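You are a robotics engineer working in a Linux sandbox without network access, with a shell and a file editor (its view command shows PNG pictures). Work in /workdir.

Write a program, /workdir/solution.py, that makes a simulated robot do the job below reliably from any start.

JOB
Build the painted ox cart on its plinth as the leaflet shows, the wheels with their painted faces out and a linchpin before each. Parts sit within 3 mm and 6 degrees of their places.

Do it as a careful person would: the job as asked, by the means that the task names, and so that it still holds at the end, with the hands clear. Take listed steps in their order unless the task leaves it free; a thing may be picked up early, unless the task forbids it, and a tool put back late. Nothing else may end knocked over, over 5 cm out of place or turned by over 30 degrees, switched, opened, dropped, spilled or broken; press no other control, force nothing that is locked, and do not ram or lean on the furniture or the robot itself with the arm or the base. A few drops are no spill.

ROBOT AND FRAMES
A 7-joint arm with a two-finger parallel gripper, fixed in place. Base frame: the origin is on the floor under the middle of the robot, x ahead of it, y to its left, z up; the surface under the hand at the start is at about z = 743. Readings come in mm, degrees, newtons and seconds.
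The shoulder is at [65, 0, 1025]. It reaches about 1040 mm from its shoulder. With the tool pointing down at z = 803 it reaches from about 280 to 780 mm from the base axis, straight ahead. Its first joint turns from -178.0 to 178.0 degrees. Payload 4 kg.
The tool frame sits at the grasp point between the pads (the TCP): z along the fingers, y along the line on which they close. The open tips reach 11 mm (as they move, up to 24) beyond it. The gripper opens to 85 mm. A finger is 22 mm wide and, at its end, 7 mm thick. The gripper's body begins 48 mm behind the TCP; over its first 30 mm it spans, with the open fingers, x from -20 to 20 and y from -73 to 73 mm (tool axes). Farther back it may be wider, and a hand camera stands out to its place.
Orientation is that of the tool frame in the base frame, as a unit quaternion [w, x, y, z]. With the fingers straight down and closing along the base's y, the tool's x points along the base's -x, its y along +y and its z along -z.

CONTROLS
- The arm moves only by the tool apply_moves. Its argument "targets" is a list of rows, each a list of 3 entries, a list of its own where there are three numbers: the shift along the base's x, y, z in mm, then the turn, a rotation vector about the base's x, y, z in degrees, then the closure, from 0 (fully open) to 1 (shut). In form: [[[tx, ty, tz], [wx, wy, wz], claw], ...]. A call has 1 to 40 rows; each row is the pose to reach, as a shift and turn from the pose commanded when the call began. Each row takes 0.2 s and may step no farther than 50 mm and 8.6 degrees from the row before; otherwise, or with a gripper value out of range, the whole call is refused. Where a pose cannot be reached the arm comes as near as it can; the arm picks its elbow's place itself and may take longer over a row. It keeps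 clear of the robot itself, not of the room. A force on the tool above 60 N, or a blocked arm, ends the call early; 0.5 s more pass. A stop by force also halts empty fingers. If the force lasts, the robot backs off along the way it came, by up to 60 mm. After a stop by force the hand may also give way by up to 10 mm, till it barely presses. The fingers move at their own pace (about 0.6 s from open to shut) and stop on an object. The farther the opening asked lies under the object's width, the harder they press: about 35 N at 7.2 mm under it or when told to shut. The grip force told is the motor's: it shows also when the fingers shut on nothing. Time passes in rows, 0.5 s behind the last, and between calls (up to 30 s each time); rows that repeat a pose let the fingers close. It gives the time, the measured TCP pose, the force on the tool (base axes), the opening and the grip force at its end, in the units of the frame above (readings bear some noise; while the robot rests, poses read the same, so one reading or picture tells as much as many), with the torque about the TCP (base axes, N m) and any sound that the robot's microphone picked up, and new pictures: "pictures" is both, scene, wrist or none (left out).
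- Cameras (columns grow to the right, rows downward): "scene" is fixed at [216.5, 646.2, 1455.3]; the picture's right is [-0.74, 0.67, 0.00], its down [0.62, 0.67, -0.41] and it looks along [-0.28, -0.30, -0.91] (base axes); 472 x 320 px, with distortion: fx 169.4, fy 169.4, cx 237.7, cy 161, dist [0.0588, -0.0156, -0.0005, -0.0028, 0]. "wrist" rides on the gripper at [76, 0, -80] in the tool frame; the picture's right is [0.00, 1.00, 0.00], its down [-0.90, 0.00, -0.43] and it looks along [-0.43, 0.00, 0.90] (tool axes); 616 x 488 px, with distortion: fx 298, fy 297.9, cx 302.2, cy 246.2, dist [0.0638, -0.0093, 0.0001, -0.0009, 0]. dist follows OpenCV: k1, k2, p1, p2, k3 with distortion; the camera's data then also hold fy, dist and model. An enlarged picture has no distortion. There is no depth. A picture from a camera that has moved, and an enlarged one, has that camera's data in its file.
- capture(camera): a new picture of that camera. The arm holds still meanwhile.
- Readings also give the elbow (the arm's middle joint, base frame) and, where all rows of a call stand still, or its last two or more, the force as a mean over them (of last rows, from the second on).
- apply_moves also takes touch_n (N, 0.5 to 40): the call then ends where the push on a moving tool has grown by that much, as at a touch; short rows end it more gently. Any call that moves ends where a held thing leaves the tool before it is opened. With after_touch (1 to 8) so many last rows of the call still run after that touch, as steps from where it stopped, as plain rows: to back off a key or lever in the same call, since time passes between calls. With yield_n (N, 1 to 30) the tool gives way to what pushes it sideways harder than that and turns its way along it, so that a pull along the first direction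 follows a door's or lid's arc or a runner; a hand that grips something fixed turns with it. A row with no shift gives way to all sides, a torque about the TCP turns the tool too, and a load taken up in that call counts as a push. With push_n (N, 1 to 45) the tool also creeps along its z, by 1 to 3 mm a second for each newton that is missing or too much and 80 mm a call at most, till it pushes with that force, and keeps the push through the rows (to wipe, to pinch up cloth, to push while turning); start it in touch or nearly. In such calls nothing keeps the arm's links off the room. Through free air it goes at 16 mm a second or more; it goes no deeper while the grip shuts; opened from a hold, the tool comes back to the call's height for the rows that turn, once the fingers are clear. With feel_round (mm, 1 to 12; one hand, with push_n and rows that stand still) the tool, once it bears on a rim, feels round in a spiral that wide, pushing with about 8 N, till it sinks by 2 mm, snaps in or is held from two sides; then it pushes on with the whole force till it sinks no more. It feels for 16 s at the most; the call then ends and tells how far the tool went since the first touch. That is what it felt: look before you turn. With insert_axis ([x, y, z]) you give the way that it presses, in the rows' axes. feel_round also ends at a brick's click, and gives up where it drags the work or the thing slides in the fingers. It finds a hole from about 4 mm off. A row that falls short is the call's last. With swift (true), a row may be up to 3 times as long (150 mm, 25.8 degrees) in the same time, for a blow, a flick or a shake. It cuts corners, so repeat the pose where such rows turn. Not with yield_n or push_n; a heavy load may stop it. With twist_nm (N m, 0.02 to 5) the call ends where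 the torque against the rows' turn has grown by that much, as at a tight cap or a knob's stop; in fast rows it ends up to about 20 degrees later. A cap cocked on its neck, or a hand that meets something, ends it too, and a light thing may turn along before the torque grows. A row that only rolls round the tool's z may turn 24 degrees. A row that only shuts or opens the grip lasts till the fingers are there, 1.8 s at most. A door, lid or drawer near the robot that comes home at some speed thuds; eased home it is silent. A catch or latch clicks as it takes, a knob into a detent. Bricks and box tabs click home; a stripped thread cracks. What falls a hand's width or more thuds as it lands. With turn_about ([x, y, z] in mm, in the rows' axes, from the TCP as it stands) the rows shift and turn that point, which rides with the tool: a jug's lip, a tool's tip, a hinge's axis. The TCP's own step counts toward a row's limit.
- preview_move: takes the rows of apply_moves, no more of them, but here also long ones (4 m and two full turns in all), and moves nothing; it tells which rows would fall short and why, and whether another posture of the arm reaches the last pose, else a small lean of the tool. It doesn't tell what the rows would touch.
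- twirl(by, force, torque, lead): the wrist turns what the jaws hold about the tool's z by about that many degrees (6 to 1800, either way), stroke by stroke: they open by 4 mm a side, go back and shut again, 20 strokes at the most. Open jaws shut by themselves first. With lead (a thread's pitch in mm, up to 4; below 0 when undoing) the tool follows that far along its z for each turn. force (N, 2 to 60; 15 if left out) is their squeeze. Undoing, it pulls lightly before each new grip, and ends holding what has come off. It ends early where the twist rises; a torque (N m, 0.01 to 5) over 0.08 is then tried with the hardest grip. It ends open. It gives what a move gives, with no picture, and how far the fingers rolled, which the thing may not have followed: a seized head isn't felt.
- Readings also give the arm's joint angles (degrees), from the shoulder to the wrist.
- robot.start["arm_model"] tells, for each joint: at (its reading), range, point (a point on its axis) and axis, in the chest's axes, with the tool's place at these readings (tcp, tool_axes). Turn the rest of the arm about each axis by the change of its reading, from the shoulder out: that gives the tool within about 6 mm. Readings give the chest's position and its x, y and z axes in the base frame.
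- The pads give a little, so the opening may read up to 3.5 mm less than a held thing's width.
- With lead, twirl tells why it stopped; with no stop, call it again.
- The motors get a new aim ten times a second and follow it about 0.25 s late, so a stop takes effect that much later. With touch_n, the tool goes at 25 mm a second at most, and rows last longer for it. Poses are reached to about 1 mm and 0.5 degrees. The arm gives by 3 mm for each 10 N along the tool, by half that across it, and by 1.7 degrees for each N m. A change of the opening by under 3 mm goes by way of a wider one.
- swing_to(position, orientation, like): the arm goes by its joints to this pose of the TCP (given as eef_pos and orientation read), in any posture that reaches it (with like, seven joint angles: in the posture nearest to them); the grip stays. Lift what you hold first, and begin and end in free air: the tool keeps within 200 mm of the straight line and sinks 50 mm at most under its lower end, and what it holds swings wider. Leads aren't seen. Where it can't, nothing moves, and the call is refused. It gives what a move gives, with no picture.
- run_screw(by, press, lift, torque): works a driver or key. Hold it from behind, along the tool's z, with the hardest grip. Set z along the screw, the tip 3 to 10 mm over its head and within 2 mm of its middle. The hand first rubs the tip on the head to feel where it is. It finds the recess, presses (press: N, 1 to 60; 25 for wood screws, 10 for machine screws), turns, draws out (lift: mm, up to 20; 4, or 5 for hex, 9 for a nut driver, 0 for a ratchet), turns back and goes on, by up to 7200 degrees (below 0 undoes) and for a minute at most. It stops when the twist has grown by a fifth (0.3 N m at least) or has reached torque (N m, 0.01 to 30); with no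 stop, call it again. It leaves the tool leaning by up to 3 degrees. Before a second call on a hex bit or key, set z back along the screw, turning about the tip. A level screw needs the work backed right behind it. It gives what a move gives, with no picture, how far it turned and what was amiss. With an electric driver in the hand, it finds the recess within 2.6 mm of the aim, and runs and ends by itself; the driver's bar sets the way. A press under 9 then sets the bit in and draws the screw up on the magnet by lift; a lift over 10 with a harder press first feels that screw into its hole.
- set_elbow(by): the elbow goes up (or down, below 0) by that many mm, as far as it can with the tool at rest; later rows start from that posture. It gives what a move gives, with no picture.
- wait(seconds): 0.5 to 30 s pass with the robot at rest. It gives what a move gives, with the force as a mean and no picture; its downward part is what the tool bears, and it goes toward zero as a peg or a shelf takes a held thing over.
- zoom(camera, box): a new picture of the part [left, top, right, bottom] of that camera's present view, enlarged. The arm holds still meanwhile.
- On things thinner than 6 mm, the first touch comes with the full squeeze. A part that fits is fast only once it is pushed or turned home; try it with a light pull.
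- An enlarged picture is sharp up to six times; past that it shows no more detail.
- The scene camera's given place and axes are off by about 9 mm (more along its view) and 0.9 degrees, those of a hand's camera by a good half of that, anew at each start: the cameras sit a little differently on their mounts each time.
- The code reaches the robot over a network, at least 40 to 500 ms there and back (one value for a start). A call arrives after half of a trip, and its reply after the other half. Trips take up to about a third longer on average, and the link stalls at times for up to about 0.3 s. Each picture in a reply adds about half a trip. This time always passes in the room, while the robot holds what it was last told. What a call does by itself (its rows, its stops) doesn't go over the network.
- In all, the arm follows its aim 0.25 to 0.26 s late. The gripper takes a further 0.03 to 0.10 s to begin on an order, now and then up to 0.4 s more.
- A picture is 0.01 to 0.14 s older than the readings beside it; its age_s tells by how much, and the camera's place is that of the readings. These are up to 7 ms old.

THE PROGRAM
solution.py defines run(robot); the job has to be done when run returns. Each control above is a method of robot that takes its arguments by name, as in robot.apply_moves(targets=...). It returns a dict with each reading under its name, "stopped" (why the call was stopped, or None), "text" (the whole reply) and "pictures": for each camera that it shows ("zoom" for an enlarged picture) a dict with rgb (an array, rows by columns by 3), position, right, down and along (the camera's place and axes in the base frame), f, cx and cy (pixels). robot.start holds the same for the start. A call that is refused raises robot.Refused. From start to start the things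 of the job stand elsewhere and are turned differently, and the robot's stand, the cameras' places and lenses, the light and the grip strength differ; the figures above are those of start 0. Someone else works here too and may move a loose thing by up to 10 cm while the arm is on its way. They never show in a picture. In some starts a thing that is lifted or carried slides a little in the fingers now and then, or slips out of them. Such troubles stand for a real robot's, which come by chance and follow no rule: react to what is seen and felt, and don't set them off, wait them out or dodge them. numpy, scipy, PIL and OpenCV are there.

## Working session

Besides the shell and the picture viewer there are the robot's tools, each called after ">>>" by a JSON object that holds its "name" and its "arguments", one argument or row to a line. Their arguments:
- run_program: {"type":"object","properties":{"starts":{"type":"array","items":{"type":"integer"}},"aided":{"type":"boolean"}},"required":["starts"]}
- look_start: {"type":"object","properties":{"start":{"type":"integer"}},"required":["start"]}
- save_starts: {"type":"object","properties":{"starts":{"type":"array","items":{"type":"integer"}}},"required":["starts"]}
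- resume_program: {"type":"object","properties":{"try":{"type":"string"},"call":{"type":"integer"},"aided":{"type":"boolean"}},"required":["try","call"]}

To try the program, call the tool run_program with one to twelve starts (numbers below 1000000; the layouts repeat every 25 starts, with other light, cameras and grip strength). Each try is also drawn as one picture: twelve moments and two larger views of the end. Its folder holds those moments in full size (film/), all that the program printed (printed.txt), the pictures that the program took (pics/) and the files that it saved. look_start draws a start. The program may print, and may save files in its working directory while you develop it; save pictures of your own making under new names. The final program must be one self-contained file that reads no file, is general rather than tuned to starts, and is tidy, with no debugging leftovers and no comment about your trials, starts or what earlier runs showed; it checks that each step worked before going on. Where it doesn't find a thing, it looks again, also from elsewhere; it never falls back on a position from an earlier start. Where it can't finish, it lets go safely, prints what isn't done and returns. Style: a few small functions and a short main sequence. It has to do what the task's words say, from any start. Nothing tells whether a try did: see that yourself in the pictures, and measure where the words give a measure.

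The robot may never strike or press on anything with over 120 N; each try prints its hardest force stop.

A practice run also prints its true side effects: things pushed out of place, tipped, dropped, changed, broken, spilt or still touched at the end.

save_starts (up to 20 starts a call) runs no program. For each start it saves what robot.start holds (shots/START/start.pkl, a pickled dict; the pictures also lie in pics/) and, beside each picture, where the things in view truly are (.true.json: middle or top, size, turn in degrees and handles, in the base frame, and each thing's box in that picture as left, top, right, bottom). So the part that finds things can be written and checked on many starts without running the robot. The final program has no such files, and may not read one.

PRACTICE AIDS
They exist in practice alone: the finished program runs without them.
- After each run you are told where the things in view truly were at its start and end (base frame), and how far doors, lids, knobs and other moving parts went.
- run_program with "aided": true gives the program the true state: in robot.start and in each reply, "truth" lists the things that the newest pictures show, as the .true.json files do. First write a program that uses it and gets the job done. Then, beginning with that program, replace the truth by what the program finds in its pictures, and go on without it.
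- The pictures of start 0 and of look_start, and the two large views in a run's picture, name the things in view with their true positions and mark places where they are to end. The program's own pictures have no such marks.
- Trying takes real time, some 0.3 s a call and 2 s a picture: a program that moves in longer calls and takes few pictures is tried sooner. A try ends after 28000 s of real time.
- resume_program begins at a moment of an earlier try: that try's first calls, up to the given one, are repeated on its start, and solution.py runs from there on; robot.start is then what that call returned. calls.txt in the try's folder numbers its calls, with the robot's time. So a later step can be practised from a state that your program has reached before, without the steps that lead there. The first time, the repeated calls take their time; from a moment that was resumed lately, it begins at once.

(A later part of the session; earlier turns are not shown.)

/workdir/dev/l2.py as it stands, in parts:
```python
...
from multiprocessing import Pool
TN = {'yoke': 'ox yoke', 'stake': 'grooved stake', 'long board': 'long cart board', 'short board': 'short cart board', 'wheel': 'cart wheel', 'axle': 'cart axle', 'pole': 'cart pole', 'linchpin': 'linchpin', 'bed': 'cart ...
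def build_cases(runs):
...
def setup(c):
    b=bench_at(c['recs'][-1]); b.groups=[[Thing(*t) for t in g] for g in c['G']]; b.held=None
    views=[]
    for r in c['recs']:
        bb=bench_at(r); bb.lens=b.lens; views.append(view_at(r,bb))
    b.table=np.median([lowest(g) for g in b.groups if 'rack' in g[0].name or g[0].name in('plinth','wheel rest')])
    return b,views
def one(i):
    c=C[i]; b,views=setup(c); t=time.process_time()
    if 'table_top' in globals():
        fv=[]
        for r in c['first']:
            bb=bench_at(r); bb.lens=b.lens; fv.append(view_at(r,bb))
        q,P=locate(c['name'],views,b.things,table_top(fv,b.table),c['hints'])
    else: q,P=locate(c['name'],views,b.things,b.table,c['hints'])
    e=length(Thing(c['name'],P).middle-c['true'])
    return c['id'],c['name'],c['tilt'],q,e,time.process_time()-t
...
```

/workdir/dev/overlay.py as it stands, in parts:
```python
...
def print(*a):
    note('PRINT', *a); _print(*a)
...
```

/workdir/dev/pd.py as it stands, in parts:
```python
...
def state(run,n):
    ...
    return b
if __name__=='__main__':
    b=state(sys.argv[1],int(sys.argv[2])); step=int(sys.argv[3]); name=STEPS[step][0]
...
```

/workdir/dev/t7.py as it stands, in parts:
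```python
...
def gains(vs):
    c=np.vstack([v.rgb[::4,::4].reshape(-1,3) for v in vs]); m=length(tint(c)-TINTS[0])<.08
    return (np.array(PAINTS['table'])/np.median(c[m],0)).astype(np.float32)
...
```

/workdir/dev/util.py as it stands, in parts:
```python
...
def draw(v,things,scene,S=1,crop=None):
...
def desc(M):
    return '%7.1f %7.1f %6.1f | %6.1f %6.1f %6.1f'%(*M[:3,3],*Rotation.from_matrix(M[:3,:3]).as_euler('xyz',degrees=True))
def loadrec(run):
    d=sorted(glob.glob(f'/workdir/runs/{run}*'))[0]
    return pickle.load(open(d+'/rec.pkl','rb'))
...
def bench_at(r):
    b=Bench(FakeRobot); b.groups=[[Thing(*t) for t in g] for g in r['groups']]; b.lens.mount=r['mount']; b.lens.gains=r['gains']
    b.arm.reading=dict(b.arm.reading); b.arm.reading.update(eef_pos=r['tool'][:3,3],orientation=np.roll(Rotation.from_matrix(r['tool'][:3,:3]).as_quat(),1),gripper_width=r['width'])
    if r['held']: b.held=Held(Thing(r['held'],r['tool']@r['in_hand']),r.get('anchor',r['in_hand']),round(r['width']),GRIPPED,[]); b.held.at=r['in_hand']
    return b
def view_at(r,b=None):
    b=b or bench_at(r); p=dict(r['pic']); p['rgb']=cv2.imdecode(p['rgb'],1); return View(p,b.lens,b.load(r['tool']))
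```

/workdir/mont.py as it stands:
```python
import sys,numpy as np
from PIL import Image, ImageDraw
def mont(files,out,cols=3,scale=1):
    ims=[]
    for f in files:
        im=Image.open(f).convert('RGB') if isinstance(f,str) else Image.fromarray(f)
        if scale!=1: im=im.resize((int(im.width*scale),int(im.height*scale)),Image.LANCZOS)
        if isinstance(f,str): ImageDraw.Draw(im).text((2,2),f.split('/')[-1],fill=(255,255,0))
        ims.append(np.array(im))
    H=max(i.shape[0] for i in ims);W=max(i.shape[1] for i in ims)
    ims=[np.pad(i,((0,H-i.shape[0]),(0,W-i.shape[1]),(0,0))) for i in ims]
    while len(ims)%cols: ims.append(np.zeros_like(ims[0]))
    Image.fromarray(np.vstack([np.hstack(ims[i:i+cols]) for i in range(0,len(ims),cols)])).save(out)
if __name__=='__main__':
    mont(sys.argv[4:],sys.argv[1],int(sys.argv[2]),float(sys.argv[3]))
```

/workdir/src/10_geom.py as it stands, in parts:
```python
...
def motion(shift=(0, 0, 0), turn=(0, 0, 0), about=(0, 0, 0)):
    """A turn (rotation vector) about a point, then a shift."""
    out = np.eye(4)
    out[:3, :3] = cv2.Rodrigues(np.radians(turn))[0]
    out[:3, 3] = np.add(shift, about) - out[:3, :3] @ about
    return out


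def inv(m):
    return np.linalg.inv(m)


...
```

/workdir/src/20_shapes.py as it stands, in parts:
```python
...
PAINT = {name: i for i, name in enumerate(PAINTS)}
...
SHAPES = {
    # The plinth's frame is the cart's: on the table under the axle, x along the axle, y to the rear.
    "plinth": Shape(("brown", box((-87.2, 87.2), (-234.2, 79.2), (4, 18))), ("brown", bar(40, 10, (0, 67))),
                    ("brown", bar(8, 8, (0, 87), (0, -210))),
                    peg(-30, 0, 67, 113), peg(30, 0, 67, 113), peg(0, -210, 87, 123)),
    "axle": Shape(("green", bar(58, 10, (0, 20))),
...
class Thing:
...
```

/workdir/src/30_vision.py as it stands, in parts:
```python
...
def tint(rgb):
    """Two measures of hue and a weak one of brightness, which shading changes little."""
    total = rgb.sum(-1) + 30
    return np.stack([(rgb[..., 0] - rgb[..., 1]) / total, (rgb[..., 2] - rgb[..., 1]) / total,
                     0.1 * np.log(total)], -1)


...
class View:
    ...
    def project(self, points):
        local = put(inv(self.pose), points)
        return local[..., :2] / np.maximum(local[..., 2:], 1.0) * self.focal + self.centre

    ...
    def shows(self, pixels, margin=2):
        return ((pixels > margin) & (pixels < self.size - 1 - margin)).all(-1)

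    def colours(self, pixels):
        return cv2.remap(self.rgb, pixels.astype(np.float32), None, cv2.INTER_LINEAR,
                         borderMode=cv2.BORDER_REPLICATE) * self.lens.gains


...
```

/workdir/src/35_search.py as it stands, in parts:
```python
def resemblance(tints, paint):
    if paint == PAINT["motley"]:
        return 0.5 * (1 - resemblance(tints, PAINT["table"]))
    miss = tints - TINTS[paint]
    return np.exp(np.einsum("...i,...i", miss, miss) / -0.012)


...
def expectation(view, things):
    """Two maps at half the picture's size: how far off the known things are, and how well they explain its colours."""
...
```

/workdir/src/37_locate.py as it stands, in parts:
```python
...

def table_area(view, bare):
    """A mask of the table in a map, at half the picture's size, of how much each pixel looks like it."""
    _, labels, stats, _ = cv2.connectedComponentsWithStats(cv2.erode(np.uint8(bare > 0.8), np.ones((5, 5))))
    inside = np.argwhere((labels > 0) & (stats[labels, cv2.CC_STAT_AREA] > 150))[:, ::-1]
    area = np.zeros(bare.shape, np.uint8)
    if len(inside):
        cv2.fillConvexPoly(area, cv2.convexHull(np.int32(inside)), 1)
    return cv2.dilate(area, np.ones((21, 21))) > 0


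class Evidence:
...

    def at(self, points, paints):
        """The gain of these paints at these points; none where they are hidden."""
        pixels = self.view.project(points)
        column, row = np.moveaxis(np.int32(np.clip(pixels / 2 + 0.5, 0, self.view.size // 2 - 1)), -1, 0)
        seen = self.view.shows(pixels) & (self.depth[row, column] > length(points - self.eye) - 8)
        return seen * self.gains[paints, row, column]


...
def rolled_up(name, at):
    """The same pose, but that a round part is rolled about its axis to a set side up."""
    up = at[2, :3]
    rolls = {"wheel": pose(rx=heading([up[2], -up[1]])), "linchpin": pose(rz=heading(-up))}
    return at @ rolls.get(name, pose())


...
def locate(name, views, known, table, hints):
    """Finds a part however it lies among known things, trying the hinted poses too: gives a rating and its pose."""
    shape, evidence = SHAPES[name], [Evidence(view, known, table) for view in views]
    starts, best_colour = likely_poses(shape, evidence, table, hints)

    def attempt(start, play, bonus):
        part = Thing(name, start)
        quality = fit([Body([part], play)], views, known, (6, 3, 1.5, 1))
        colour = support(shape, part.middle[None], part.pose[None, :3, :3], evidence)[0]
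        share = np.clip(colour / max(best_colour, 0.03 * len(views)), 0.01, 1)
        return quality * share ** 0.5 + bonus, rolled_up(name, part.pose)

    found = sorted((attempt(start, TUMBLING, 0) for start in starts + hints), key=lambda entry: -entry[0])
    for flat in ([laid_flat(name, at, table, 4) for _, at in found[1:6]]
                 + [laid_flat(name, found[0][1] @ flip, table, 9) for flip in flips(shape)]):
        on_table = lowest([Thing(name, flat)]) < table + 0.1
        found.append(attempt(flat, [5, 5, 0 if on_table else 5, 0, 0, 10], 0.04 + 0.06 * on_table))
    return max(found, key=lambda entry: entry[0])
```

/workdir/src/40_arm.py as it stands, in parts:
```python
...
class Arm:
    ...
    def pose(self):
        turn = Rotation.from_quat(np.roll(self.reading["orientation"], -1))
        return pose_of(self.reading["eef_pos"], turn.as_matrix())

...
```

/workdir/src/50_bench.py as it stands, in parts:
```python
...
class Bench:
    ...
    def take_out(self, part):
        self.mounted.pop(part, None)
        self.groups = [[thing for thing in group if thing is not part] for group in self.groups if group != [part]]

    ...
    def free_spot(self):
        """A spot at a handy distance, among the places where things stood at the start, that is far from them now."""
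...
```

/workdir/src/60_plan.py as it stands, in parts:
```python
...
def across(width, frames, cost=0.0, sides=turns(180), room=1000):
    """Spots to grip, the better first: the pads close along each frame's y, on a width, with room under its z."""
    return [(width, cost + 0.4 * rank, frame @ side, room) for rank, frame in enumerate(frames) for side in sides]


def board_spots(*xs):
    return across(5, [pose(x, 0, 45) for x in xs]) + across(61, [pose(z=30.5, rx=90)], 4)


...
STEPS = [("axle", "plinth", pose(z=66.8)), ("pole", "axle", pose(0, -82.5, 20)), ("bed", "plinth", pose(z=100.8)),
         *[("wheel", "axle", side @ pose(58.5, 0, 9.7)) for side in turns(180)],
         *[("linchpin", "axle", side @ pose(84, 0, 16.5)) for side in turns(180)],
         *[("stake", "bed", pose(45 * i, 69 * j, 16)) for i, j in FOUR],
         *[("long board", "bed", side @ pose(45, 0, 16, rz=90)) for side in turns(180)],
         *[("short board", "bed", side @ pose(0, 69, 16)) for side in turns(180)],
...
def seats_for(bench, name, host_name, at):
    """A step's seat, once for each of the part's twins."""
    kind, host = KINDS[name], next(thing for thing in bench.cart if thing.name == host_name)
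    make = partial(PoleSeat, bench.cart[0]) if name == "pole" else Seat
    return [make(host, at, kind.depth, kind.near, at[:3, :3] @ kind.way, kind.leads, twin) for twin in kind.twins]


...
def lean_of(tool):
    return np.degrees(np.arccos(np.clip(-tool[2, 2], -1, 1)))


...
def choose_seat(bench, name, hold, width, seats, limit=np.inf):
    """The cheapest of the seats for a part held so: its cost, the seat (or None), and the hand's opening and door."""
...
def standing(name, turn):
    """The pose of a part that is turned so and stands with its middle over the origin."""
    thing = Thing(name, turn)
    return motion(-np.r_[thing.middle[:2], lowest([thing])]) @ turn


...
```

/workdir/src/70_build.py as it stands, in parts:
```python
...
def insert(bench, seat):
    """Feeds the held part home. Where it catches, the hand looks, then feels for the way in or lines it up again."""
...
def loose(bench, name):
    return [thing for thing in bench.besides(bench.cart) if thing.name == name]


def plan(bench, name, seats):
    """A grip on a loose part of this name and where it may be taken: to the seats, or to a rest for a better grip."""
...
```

```bash
cd /workdir && python - <<'E'
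def sub(f,a,b,n=1):
    s=open(f).read(); assert s.count(a)==n,(f,a,s.count(a)); open(f,'w').write(s.replace(a,b))
f='src/37_locate.py'
s=open(f).read()
i=s.index('def table_area'); j=s.index('    def at(self, points, paints):')
s=s[:i]+'''class Table:
    """The table's top: its height, and the sides of as much of it as the pictures show."""

    def __init__(self, views, height):
        spots, bare = np.insert(np.mgrid[-500:1400:10, -1000:1400:10].T * 1.0, 2, height, -1), 0
        for view in views:
            pixels = view.project(spots)
            bare += view.shows(pixels) & (resemblance(tint(view.colours(pixels)), PAINT["table"]) > 0.8)
        _, labels, stats, _ = cv2.connectedComponentsWithStats(cv2.erode(np.uint8(bare > 0), np.ones((3, 3))))
        self.spots = spots[labels == 1 + stats[1:, cv2.CC_STAT_AREA].argmax()]
        self.height, self.sides = height, ConvexHull(self.spots[:, :2]).equations

    def margin(self, points):
        """How far inside the table's edge the points are."""
        return -(points[..., :2] @ self.sides[:, :2].T + self.sides[:, 2]).max(-1)


class Evidence:
    """For each paint and pixel of a picture: how much better that paint explains it than the known things do.

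    The leaflet and the room beyond the table may be of any colour.
    """

    def __init__(self, view, known, table):
        pixels = np.mgrid[0:view.size[0]:2, 0:view.size[1]:2].T
        self.view, self.eye, tints = view, np.float32(view.pose[:3, 3]), tint(view.colours(pixels))
        depth, explained = expectation(view, known)
        rays = view.rays(pixels.reshape(-1, 2)).reshape(*depth.shape, 3)
        to_table = (self.eye[2] - table.height) / np.maximum(-rays[..., 2], 0.01)
        beyond = (table.margin(self.eye + rays * to_table[..., None]) < 0) & (depth > to_table)
        printed = expectation(view, [thing for thing in known if thing.name == "leaflet"])[0] < 1e4
        explained = np.max([explained, resemblance(tints, PAINT["table"]), beyond,
                            cv2.dilate(np.uint8(printed), np.ones((9, 9)))], 0)
        free = cv2.remap(view.free, np.float32(pixels / 4), None, cv2.INTER_LINEAR)
        self.depth = np.float32(np.minimum(depth, to_table))
        self.gains = np.float32([free * np.log((resemblance(tints, paint) + 0.08) / (explained + 0.08))
                                 for paint in PAINT.values()])

'''+s[j:]
open(f,'w').write(s)
sub(f,'''    shape, evidence = SHAPES[name], [Evidence(view, known, table) for view in views]
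''','''    shape, evidence, table = SHAPES[name], [Evidence(view, known, table) for view in views], table.height
''')
sub('dev/l2.py',"if 'table_top' in globals():","if 'Table' in globals():")
sub('dev/l2.py',"table_top(fv,b.table)","Table(fv,b.table)")
E
cd dev; export OMP_NUM_THREADS=1 OPENBLAS_NUM_THREADS=1; python l2.py board
cat > l3.py <<'E'
from l2 import *
ims=[]
for a in sys.argv[1:]:
    c=next(c for c in C if c['id'][4:]==a); b,views=setup(c); fv=[]
    for r in c['first']:
        bb=bench_at(r); bb.lens=b.lens; fv.append(view_at(r,bb))
    T=Table(fv,b.table); q,P=locate(c['name'],views,b.things,T,c['hints']); print(a,q,desc(P),c['true'],c['tilt'])
    v=views[0]; e=Evidence(v,b.things,T); t=Thing(c['name'],P)
    ims.append(draw(v,[t],b.things))
    g=lambda p: np.clip(128+50*e.gains[PAINT[p]],0,255).astype(np.uint8)
    ims.append(cv2.resize(np.dstack([g('orange')]*3),None,fx=2,fy=2,interpolation=0))
    ims.append(cv2.resize(np.dstack([g('white'),g('motley'),g('blue')]),None,fx=2,fy=2,interpolation=0))
mont(ims,'../tmp/a.png',3)
E
python l3.py 7/151 10/158 11/146
```

```text
15/218 long  t0 q0.51 e5; 10/149 long  t0 q0.48 e83; 10/158 long  t137 q0.11 e356; 11/146 long  t0 q0.21 e3; 20/150 long  t0 q0.21 e15; 22/149 long  t0 q0.42 e14; 22/162 long  t180 q0.13 e306; 23/142 long  t0 q0.38 e42; 23/150 long  t65 q0.94 e11; 6/157 long  t0 q0.31 e31; 7/143 long  t0 q0.30 e31;
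ok 10/19 mean q 0.77 time 3.9
7/151 0.7789461973875851   360.1   604.4  764.5 |   90.0   -0.0  -47.7 [338. 583. 763.] 90
10/158 0.1105100847884983   514.6   713.1  756.3 |   -0.0    0.0   20.1 [546. 372. 887.] 137
11/146 0.2058776626951179   254.9   645.6  744.0 |   -0.0   -0.0  -69.2 [254. 645. 778.] 0
```

View /workdir/tmp/a.png

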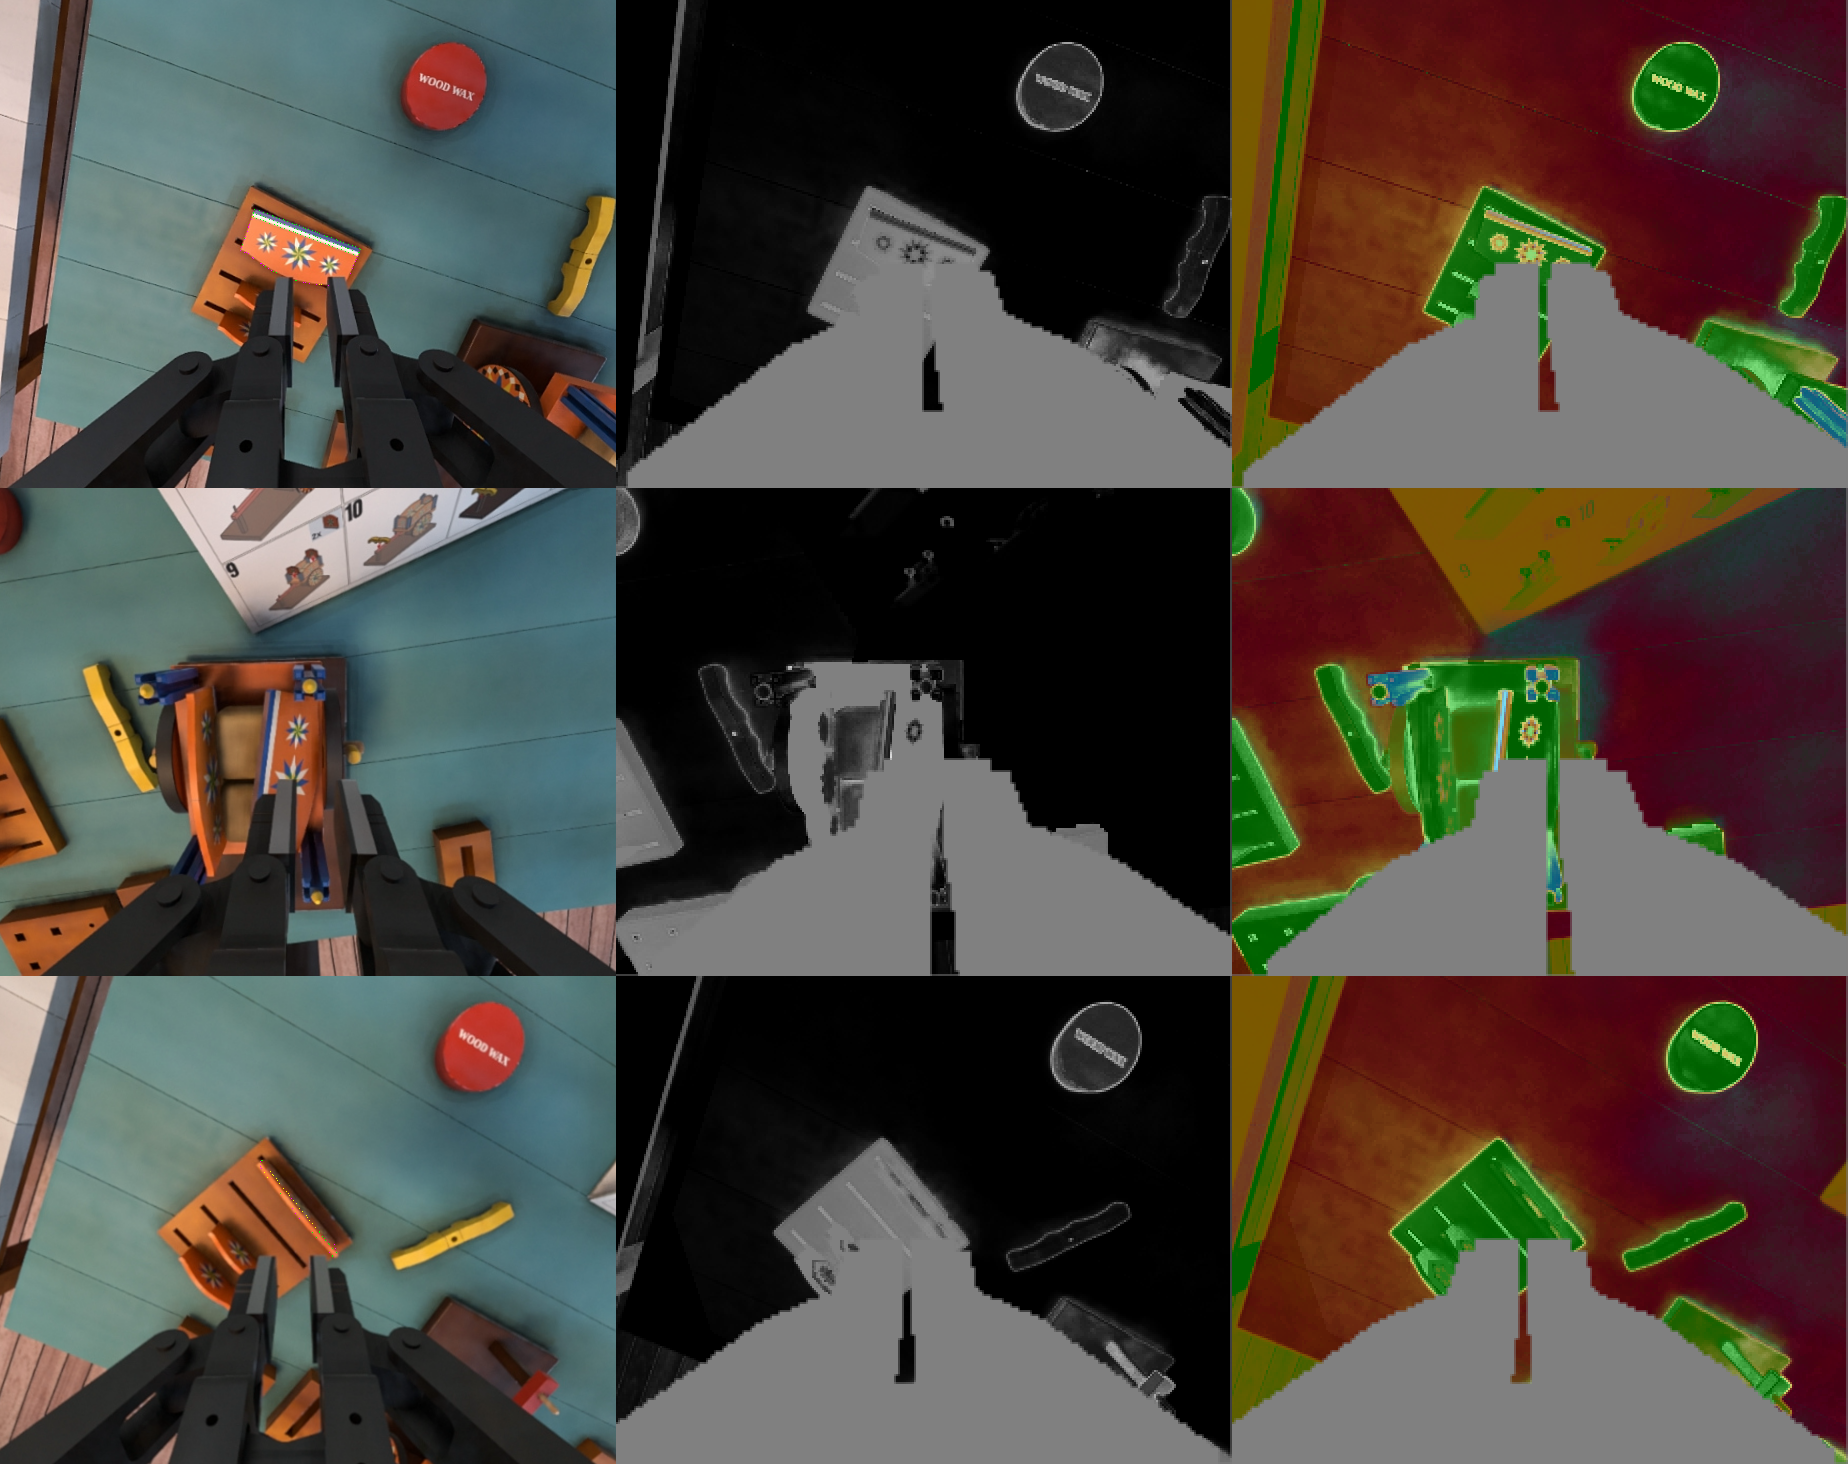

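```bash
cd /workdir/dev && cat > p5.py <<'E'
from pd import *
import warnings; warnings.simplefilter('ignore')
from multiprocessing import Pool
POSES={'axle':[(90,0),(180,0)],'pole':[(0,90)],'bed':[(90,0),(0,90),(180,0)],'wheel':[(0,-90),(0,90),(0,0)],'linchpin':[(0,90),(180,0)],'stake':[(90,0)],
 'long board':[(90,0),(180,0)],'short board':[(90,0),(0,90)],'yoke':[(90,0),(180,0)]}
def scene(run,step):
    R=loadrec(run); r=next(r for r in R if r['groups'] and any(g[0][0]=='plinth' and len(g)==step+1 for g in r['groups']) and r['n']>11 and not r['held'] and not r['doubted'])
    return state(run,r['n'])
def solve(a):
    run,name,rx,ry,yaw=a; step=[s[0] for s in STEPS].index(name); b=scene(run,step); t=time.process_time()
    parts=loose(b,name)
    for p in parts: b.take_out(p)
    p=parts[0]; p.pose=rolled_up(name,motion(b.free_spot())@pose(rz=yaw)@standing(name,pose(rx=rx,ry=ry))); b.groups.append([p]); out=[]
    for hop in range(5):
        seats=seats_for(b,*STEPS[step])
        try: g,targets=plan(b,name,seats)
        except Setback: out.append('NOGRIP'); break
        b.take_out(p); c,seat,*_=choose_seat(b,name,g.hold,g.width,targets)
        e=Rotation.from_matrix(seat.pose()[:3,:3]).inv().apply([0,0,1]).round().astype(int)
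        out.append('c%.0f w%d l%d>%d %s up%s'%(g.cost,g.width,lean_of(g.tool),lean_of(seat.pose()@g.hold),seat.host and seat.host.name,''.join(map(str,e))))
        if seat in seats: out.append('OK'); break
        p.pose=rolled_up(name,seat.pose()); b.groups.append([p])
    return '%s %s (%d,%d) y%d: %s t%d'%(run[-2:],name,rx,ry,yaw,' | '.join(out),time.process_time()-t)
if __name__=='__main__':
    A=[(run,n,rx,ry,yaw) for n,ps in POSES.items() if len(sys.argv)<2 or any(a in n for a in sys.argv[1:]) for rx,ry in ps for run,yaw in (('023_start0',20),('023_start2',130))]
    with Pool(2) as p: print('\n'.join(p.map(solve,A,1)))
E
export OMP_NUM_THREADS=1 OPENBLAS_NUM_THREADS=1; python p5.py | cut -c1-230
```

```text
multiprocessing.pool.RemoteTraceback: 
"""
Traceback (most recent call last):
  File "/workdir/dev/p5.py", line 16, in solve
    try: g,targets=plan(b,name,seats)
                   ~~~~^^^^^^^^^^^^^^
  File "/workdir/src/70_build.py", line 205, in plan
    note("plan", name, grip.cost, grip.tool, "lean", lean_of(grip.tool), grip.width, grip.opening, grip.slant, len(targets) - len(seats))
    ^^^^
NameError: name 'note' is not defined. Did you mean: 'None'?
"""

The above exception was the direct cause of the following exception:

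Traceback (most recent call last):
  File "/workdir/dev/p5.py", line 26, in <module>
    with Pool(2) as p: print('\n'.join(p.map(solve,A,1)))
                                       ~~~~~^^^^^^^^^^^
NameError: name 'note' is not defined
```

```bash
cd /workdir/dev && echo "def note(*a): pass" >> util.py && python - <<'E'
def sub(f,a,b,n=1):
    s=open(f).read(); assert s.count(a)==n,(f,a,s.count(a)); open(f,'w').write(s.replace(a,b))
sub('/workdir/src/60_plan.py',"+ across(61, [pose(z=30.5, rx=90)], 4)","+ across(61, [pose(0, y, 30.5, rx=90) for y in (2.5, -2.5)], 4)")
E
export OMP_NUM_THREADS=1 OPENBLAS_NUM_THREADS=1; python p5.py | cut -c1-230
```

```text
Traceback (most recent call last):
  File "/workdir/dev/p5.py", line 26, in <module>
    with Pool(2) as p: print('\n'.join(p.map(solve,A,1)))
                             ~~~~~~~~~^^^^^^^^^^^^^^^^^^
TypeError: sequence item 0: expected str instance, NoneType found
```

```bash
cd /workdir/dev && tail -3 util.py | cut -c1-200; sed -n 18,27p p5.py | cut -c1-160; python -c "
import p5
print(repr(p5.solve(('023_start0','stake',90,0,20))))"
```

```text
def view_at(r,b=None):
    b=b or bench_at(r); p=dict(r['pic']); p['rgb']=cv2.imdecode(p['rgb'],1); return View(p,b.lens,b.load(r['tool']))
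def note(*a): pass
        b.take_out(p); c,seat,*_=choose_seat(b,name,g.hold,g.width,targets)
        e=Rotation.from_matrix(seat.pose()[:3,:3]).inv().apply([0,0,1]).round().astype(int)
        out.append('c%.0f w%d l%d>%d %s up%s'%(g.cost,g.width,lean_of(g.tool),lean_of(seat.pose()@g.hold),seat.host and seat.host.name,''.join(map(str,e))))
        if seat in seats: out.append('OK'); break
        p.pose=rolled_up(name,seat.pose()); b.groups.append([p])
    return '%s %s (%d,%d) y%d: %s t%d'%(run[-2:],name,rx,ry,yaw,' | '.join(out),time.process_time()-t)
if __name__=='__main__':
    A=[(run,n,rx,ry,yaw) for n,ps in POSES.items() if len(sys.argv)<2 or any(a in n for a in sys.argv[1:]) for rx,ry in ps for run,yaw in (('023_start0',20),('0
    with Pool(2) as p: print('\n'.join(p.map(solve,A,1)))
't0 stake (90,0) y20: c7 w18 l39>50 bed up001 | OK t0'
```

```bash
cd /workdir && ls && wc -l src/* && cat mk.sh && cat src/10_geom* src/20_shapes*
```

```text
__pycache__
dev
e1.py
explib.py
lg.sh
mk.sh
mont.py
montage.py
old
pics
runs
shots
solution.py
src
start0
tab.py
tab2.py
tmp
   79 src/10_geom.py
  212 src/20_shapes.py
  199 src/30_vision.py
  128 src/35_search.py
  160 src/37_locate.py
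  121 src/40_arm.py
  324 src/50_bench.py
  309 src/60_plan.py
  287 src/70_build.py
 1819 total
#!/bin/bash
cd /workdir; cat src/*.py > solution.py
[ "$1" = final ] || cat dev/overlay.py $1 >> solution.py
python -m py_compile solution.py && wc -l solution.py
"""Builds the painted ox cart on its plinth, in the order of the leaflet.

Every thing on the table has a model made of convex solids. The models are found in the wrist
camera's pictures by colour and fitted to the edges; the same models keep the hand clear of things.
Lengths are in mm, angles in degrees, and poses are 4 x 4 matrices.
"""
import itertools
from functools import cached_property, lru_cache, partial

import cv2
import numpy as np
from scipy.spatial import ConvexHull, cKDTree
from scipy.spatial.transform import Rotation


# ---------------------------------------------------------------- poses

def pose(x=0.0, y=0.0, z=0.0, rx=0.0, ry=0.0, rz=0.0):
    out = np.eye(4)
    out[:3, :3] = Rotation.from_euler("xyz", [rx, ry, rz], degrees=True).as_matrix()
    out[:3, 3] = x, y, z
    return out


def pose_of(position, axes):
    out = np.eye(4)
    out[:3, :3], out[:3, 3] = Rotation.from_matrix(axes).as_matrix(), position
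    return out


def motion(shift=(0, 0, 0), turn=(0, 0, 0), about=(0, 0, 0)):
    """A turn (rotation vector) about a point, then a shift."""
    out = np.eye(4)
    out[:3, :3] = cv2.Rodrigues(np.radians(turn))[0]
    out[:3, 3] = np.add(shift, about) - out[:3, :3] @ about
    return out


def inv(m):
    return np.linalg.inv(m)


def put(m, points):
    return np.asarray(points, float) @ m[:3, :3].T + m[:3, 3]


def turn_between(a, b):
    """The rotation vector, in base axes, that turns pose a into pose b."""
    return Rotation.from_matrix(b[:3, :3] @ a[:3, :3].T).as_rotvec(degrees=True)


def raised(tool, by):
    return motion([0, 0, by]) @ tool


def part_way(a, b, share):
    return motion((b - a)[:3, 3] * share, turn_between(a, b) * share, a[:3, 3]) @ a


def between(a, b, count):
    return [part_way(a, b, share) for share in np.linspace(0, 1, count)]


def length(v):
    return np.linalg.norm(v, axis=-1)


def unit(v):
    return v / np.maximum(length(v), 1e-9)[..., None]


def heading(v):
    return np.degrees(np.arctan2(v[1], v[0]))


def wrap(angle):
    return (angle + 180) % 360 - 180


# ---------------------------------------------------------------- models

PAINTS = dict(table=(92, 125, 122), brown=(95, 58, 46), wood=(185, 133, 100), red=(188, 60, 52),
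              green=(58, 112, 73), orange=(182, 85, 40), rack=(165, 85, 38), sack=(170, 135, 90),
              yellow=(220, 170, 50), brass=(135, 100, 35), blue=(39, 53, 90), tyre=(61, 55, 56),
              hole=(35, 18, 14), white=(185, 172, 170), hand=(35, 35, 38), motley=(150, 120, 90))
PAINT = {name: i for i, name in enumerate(PAINTS)}


class Shape:
    """A union of convex solids, each given as (paint, corner points)."""

    def __init__(self, *solids):
        planes, edges, self.faces = [], [], []
        for paint, corners in solids:
            hull = ConvexHull(corners)
            planes.append(np.unique(hull.equations.round(5), axis=0))
            normal = hull.equations[:, :3]
            self.faces += zip(hull.points[hull.simplices], normal, itertools.repeat(PAINT[paint]))
            for i, side in np.argwhere(hull.neighbors > np.arange(len(normal))[:, None]):
                j = hull.neighbors[i, side]
                if normal[i] @ normal[j] < 0.9999 and paint != "motley":
                    a, b = hull.points[np.delete(hull.simplices[i], side)]
                    count = int(length(b - a) / 1.5) + 1
                    along = a + (np.arange(count)[:, None] + 0.5) / count * (b - a)
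                    edges.append(np.c_[along, np.tile(np.r_[unit(b - a), normal[i], normal[j], PAINT[paint]],
                                                      (count, 1))])
        self.planes = np.vstack(planes)
        self.first = np.cumsum([0] + [len(p) for p in planes[:-1]])
        self.paints = np.array([PAINT[paint] for paint, _ in solids])
        edges = np.vstack(edges)
        self.points, self.along, self.normal_a, self.normal_b = np.split(edges[:, :12], 4, axis=1)
        self.edge_paints = edges[:, 12].astype(int)
        self.corners = np.vstack([corners for _, corners in solids])
        self.low, self.high = self.corners.min(0), self.corners.max(0)
        self.middle, self.radius = (self.low + self.high) / 2, length(self.high - self.low) / 2
        self.sparse = self.points[np.unique(self.points // 5, axis=0, return_index=True)[1]]

    def hit(self, origins, rays):
        """How far along each ray the shape is met (inf if not), and the paint there."""
        gap = -(origins @ self.planes[:, :3].T + self.planes[:, 3])
        rate = rays @ self.planes[:, :3].T + 1e-9
        reach = gap / rate
        enter = np.maximum.reduceat(np.where(rate < 0, reach, -np.inf), self.first, axis=1)
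        leave = np.minimum.reduceat(np.where(rate > 0, reach, np.inf), self.first, axis=1)
        enter[(enter > leave) | (enter < 0)] = np.inf
        return enter.min(1), self.paints[enter.argmin(1)]

    def heights(self, points):
        """How far each point is from the shape (below 0 inside)."""
        return np.maximum.reduceat(points @ self.planes[:, :3].T + self.planes[:, 3], self.first, axis=1).min(1)

    def distance(self, points, limit):
        """The least distance of these points from the shape, up to limit."""
        near = ((points > self.low - limit) & (points < self.high + limit)).all(1)
        return self.heights(points[near]).min(initial=limit)

    @cached_property
    def skin(self):
        """Points strewn evenly over the outside, about the middle: their places, normals and paints."""
        triangles, normals, paints = map(np.array, zip(*self.faces))
        area = length(np.cross(triangles[:, 1] - triangles[:, 0], triangles[:, 2] - triangles[:, 0]))
        face = np.searchsorted(np.cumsum(area) / area.sum(), (np.arange(6000) + 0.5) / 6000)
        points = np.einsum("ij,ijk->ik", np.random.default_rng(0).dirichlet([1, 1, 1], 6000), triangles[face])
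        outer = np.flatnonzero(self.heights(points + 0.02 * normals[face]) > 0)
        outer = outer[np.linspace(0, len(outer) - 1, 240).astype(int)]
        return np.float32(points[outer] - self.middle), np.float32(normals[face[outer]]), paints[face[outer]]


def box(xs, ys, zs):
    return np.array(list(itertools.product(xs, ys, zs)), float)


def bar(x, y, zs, at=(0, 0)):
    return box((at[0] - x, at[0] + x), (at[1] - y, at[1] + y), zs)


def rod(profile, at=pose(), sides=20):
    """A solid of revolution about z from (z, radius) pairs."""
    angle = (np.arange(sides) + 0.5) * 2 * np.pi / sides
    return put(at, [(r * np.cos(a), r * np.sin(a), z) for z, r in profile for a in angle])


def plate(outline, half):
    """An outline in x and z, drawn out to both sides along y."""
    return np.array([(x, y, z) for x, z in outline for y in (-half, half)], float)


def mirrored(*solids):
    return [(paint, corners * [side, 1, 1]) for paint, corners in solids for side in (1, -1)]


def hole(radius, *at, **turn):
    return "hole", rod([(-0.05, radius), (0.05, radius)], pose(*at, **turn))


def slot(x, y, z, at=(0, 0)):
    return "hole", bar(x, y, (z - 0.05, z + 0.05), at)


def peg(x, y, foot, top):
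    return "wood", rod([(foot, 3), (top - 3, 3), (top, 1.5)], pose(x, y))


def board(half, flowers):
    arch = [((half - 6) * t, 50 + 11.5 * np.cos(t * np.pi / 2)) for t in np.linspace(-1, 1, 13)]
    stripes = [(paint, bar(half, 2.5, zs)) for paint, zs in (("blue", (0, 4)), ("white", (4, 8)), ("orange", (8, 50)))]
    return Shape(*stripes, ("orange", plate(arch, 2.5)),
                 *[("motley", rod([(-2.55, r), (2.55, r)], pose(x, 0, 30.5, rx=90), 10)) for x, r in flowers])


FOUR = [(1, 1), (1, -1), (-1, 1), (-1, -1)]
SHAPES = {
    # The plinth's frame is the cart's: on the table under the axle, x along the axle, y to the rear.
    "plinth": Shape(("brown", box((-87.2, 87.2), (-234.2, 79.2), (4, 18))), ("brown", bar(40, 10, (0, 67))),
                    ("brown", bar(8, 8, (0, 87), (0, -210))),
                    peg(-30, 0, 67, 113), peg(30, 0, 67, 113), peg(0, -210, 87, 123)),
    "axle": Shape(("green", bar(58, 10, (0, 20))),
                  *mirrored(("green", box((8.6, 58), (-10, 10), (0, 34))), hole(3.5, 30, 0, 34),
                            ("wood", rod([(58, 6.5), (93, 6.5), (96, 4.5)], pose(z=10, ry=90))),
                            hole(2.8, 84, 0, 16.45))),
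    "pole": Shape(("red", bar(8, 147.5, (0, 14))), hole(3.5, 0, -127.5, 14), hole(3.5, 0, -127.5, 0)),
    "bed": Shape(("orange", bar(56, 80, (0, 16))), *mirrored(hole(3.5, 30, 0, 16)),
                 *[slot(5, 5, 16, (45 * i, 69 * j)) for i, j in FOUR],
                 *[("sack", np.vstack([bar(20 - a, 24.5 - b, zs, (0, y)) for a, b, zs in
                                       ((0, 5, (16, 45)), (5, 0, (16, 45)), (5, 5, (16, 50)))]))
                   for y in (-25, 25)]),
    # The wheel's x is its axis, from the plain face to the painted one.
    "wheel": Shape(("tyre", rod([(0, 55), (12, 55)], pose(ry=90), 48)),
                   ("orange", rod([(-0.05, 53.7), (12.05, 53.7)], pose(ry=90), 48)),
                   ("motley", rod([(12, 50), (12.1, 50)], pose(ry=90))),
                   ("blue", rod([(12, 14), (18, 12)], pose(ry=90))),
                   ("blue", rod([(-0.1, 8), (0, 8)], pose(ry=90)))),
    "linchpin": Shape(("yellow", rod([(0, 5.9), (18.5, 5.9), (20, 4.7)])),
                      ("brass", rod([(-17.7, 0.9), (-15.5, 2.1), (0, 2.1)]))),
    "stake": Shape(("blue", bar(4.5, 4.5, (0, 60))), ("wood", bar(4.5, 4.5, (-14, 0))),
                   ("yellow", rod([(60, 2.5), (63, 4.4), (69, 1.6)], sides=10)),
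                   *[("blue", np.vstack([bar(3, 3, (0, 55), (6 * i, 6 * j)), bar(1.4, 1.4, (59,), (6 * i, 6 * j))]))
                     for i, j in FOUR]),
    "long board": board(63.6, [(0, 19), (39, 12), (-39, 12)]),
    "short board": board(39.8, [(0, 19)]),
    "yoke": Shape(("yellow", bar(8.6, 8, (6, 22))), hole(3.5, 0, 0, 22), *mirrored(
        ("yellow", plate([(8.6, 0), (20, 0), (25, 8), (25, 23), (8.6, 22)], 8)),
        ("yellow", plate([(25, 8), (42, 12), (42, 24.2), (25, 23)], 8)),
        ("yellow", plate([(42, 12), (57, 8), (57, 21), (42, 24.2)], 8)),
        ("yellow", plate([(57, 8), (62, 0), (72, 0), (73.8, 14), (72, 18), (57, 21)], 8)))),
    "wheel rest": Shape(("rack", bar(29.5, 54.5, (0, 24))), slot(7, 40, 24)),
    "stake rack": Shape(("rack", bar(72, 48, (0, 25))), hole(3.3, 48, 24, 25), hole(3.3, 48, -24, 25),
                        *[slot(6, 6, 25, (24 * i - 24, 24 * j)) for i, j in FOUR]),
    "board rack": Shape(("rack", bar(78, 85, (0, 17))), *[slot(67.3, 3.3, 17, (0, y)) for y in (-66, -22, 22, 66)]),
    "tin": Shape(("red", rod([(0, 37.5), (34, 37.5)], sides=32))),
    "leaflet": Shape(("white", plate([(0, 0), (150, 0), (150, 258)], 211))),
    "mast": Shape(("hand", rod([(740, 35), (1600, 35)], pose(-60, 155), 8))),
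}

# What stands together on the table at the start, the one at the bottom first.
WHEEL_IN_REST = [("wheel rest", pose()), ("wheel", pose(-6, 0, 61))]
BOARD_SLOTS = [("short board" if y < 0 else "long board", pose(0, y, 5)) for y in (-66, -22, 22, 66)]
STAKE_SOCKETS = [("stake", pose(24 * i - 24, 24 * j, 25)) for i, j in FOUR]
KITS = [[("plinth", pose())], [("axle", pose())], [("pole", pose())], [("bed", pose())], [("yoke", pose())],
        [("board rack", pose()), *BOARD_SLOTS], [("stake rack", pose()), *STAKE_SOCKETS],
        WHEEL_IN_REST, WHEEL_IN_REST, [("tin", pose())], [("leaflet", pose())]]
SMALL_KITS = [[("linchpin", pose(z=5.9, ry=90))]] * 2


def tip_reach(width):
    """How far the finger tips reach beyond the TCP at this opening."""
    return np.sqrt(57 ** 2 - (width / 2 - 5.5) ** 2) - 32.7


@lru_cache(None)
def hand_shape(width):
    """The gripper, and with some margin its camera and the wrist, in the tool's frame."""
    y, tip = width / 2, tip_reach(width)
    finger = [box((-11, 11), (y, y + 7.5), (tip - 38, tip)), box((-10, 10), (y + 7, y + 13), (tip - 44, tip - 6)),
              np.vstack([box((-19, 19), (y, y + 12), (tip - 43,)), box((-19, 19), (6, 22), (-82,))]),
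              np.vstack([box((-14, 14), (y + 3, y + 14), (tip - 38,)), box((-14, 14), (y + 28,), (tip - 48,)),
                         box((-14, 14), (20, 61 + width / 7), (-64 - width / 5, -75 - width / 5))])]
    body = [bar(20, 20, (-105, -48)), bar(20, 43, (-105, -66)), rod([(-240, 43), (-98, 43)], sides=10),
            rod([(-360, 60), (-250, 60), (-230, 43)], sides=10), box((-60, -30), (-26, 26), (-126, -79)),
            box((30, 81), (-52, 52), (-168, -133)), box((30, 70), (-12, 12), (-130, -100)),
            plate([(56, -91), (87, -76), (103, -107), (71, -122)], 19)]
    return Shape(*[("hand", c * [1, side, 1]) for c in finger for side in (1, -1)], *[("hand", c) for c in body])


class Thing:
    def __init__(self, name, at, shape=None):
        self.name, self.pose, self.shape = name, at, shape or SHAPES[name]

    @property
    def middle(self):
        return put(self.pose, self.shape.middle)


def clearance(a, others, limit=12.0):
    """The gap between a thing and the nearest of the others, up to limit."""
    for b in others:
        if length(a.middle - b.middle) < a.shape.radius + b.shape.radius + limit:
            a_in_b = inv(b.pose) @ a.pose
            limit = min(b.shape.distance(put(a_in_b, a.shape.sparse), limit),
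                        a.shape.distance(put(inv(a_in_b), b.shape.sparse), limit))
    return limit


def lowest(things):
    return min(put(thing.pose, thing.shape.corners)[:, 2].min() for thing in things)


def highest(things):
    return max(put(thing.pose, thing.shape.corners)[:, 2].max() for thing in things)
```

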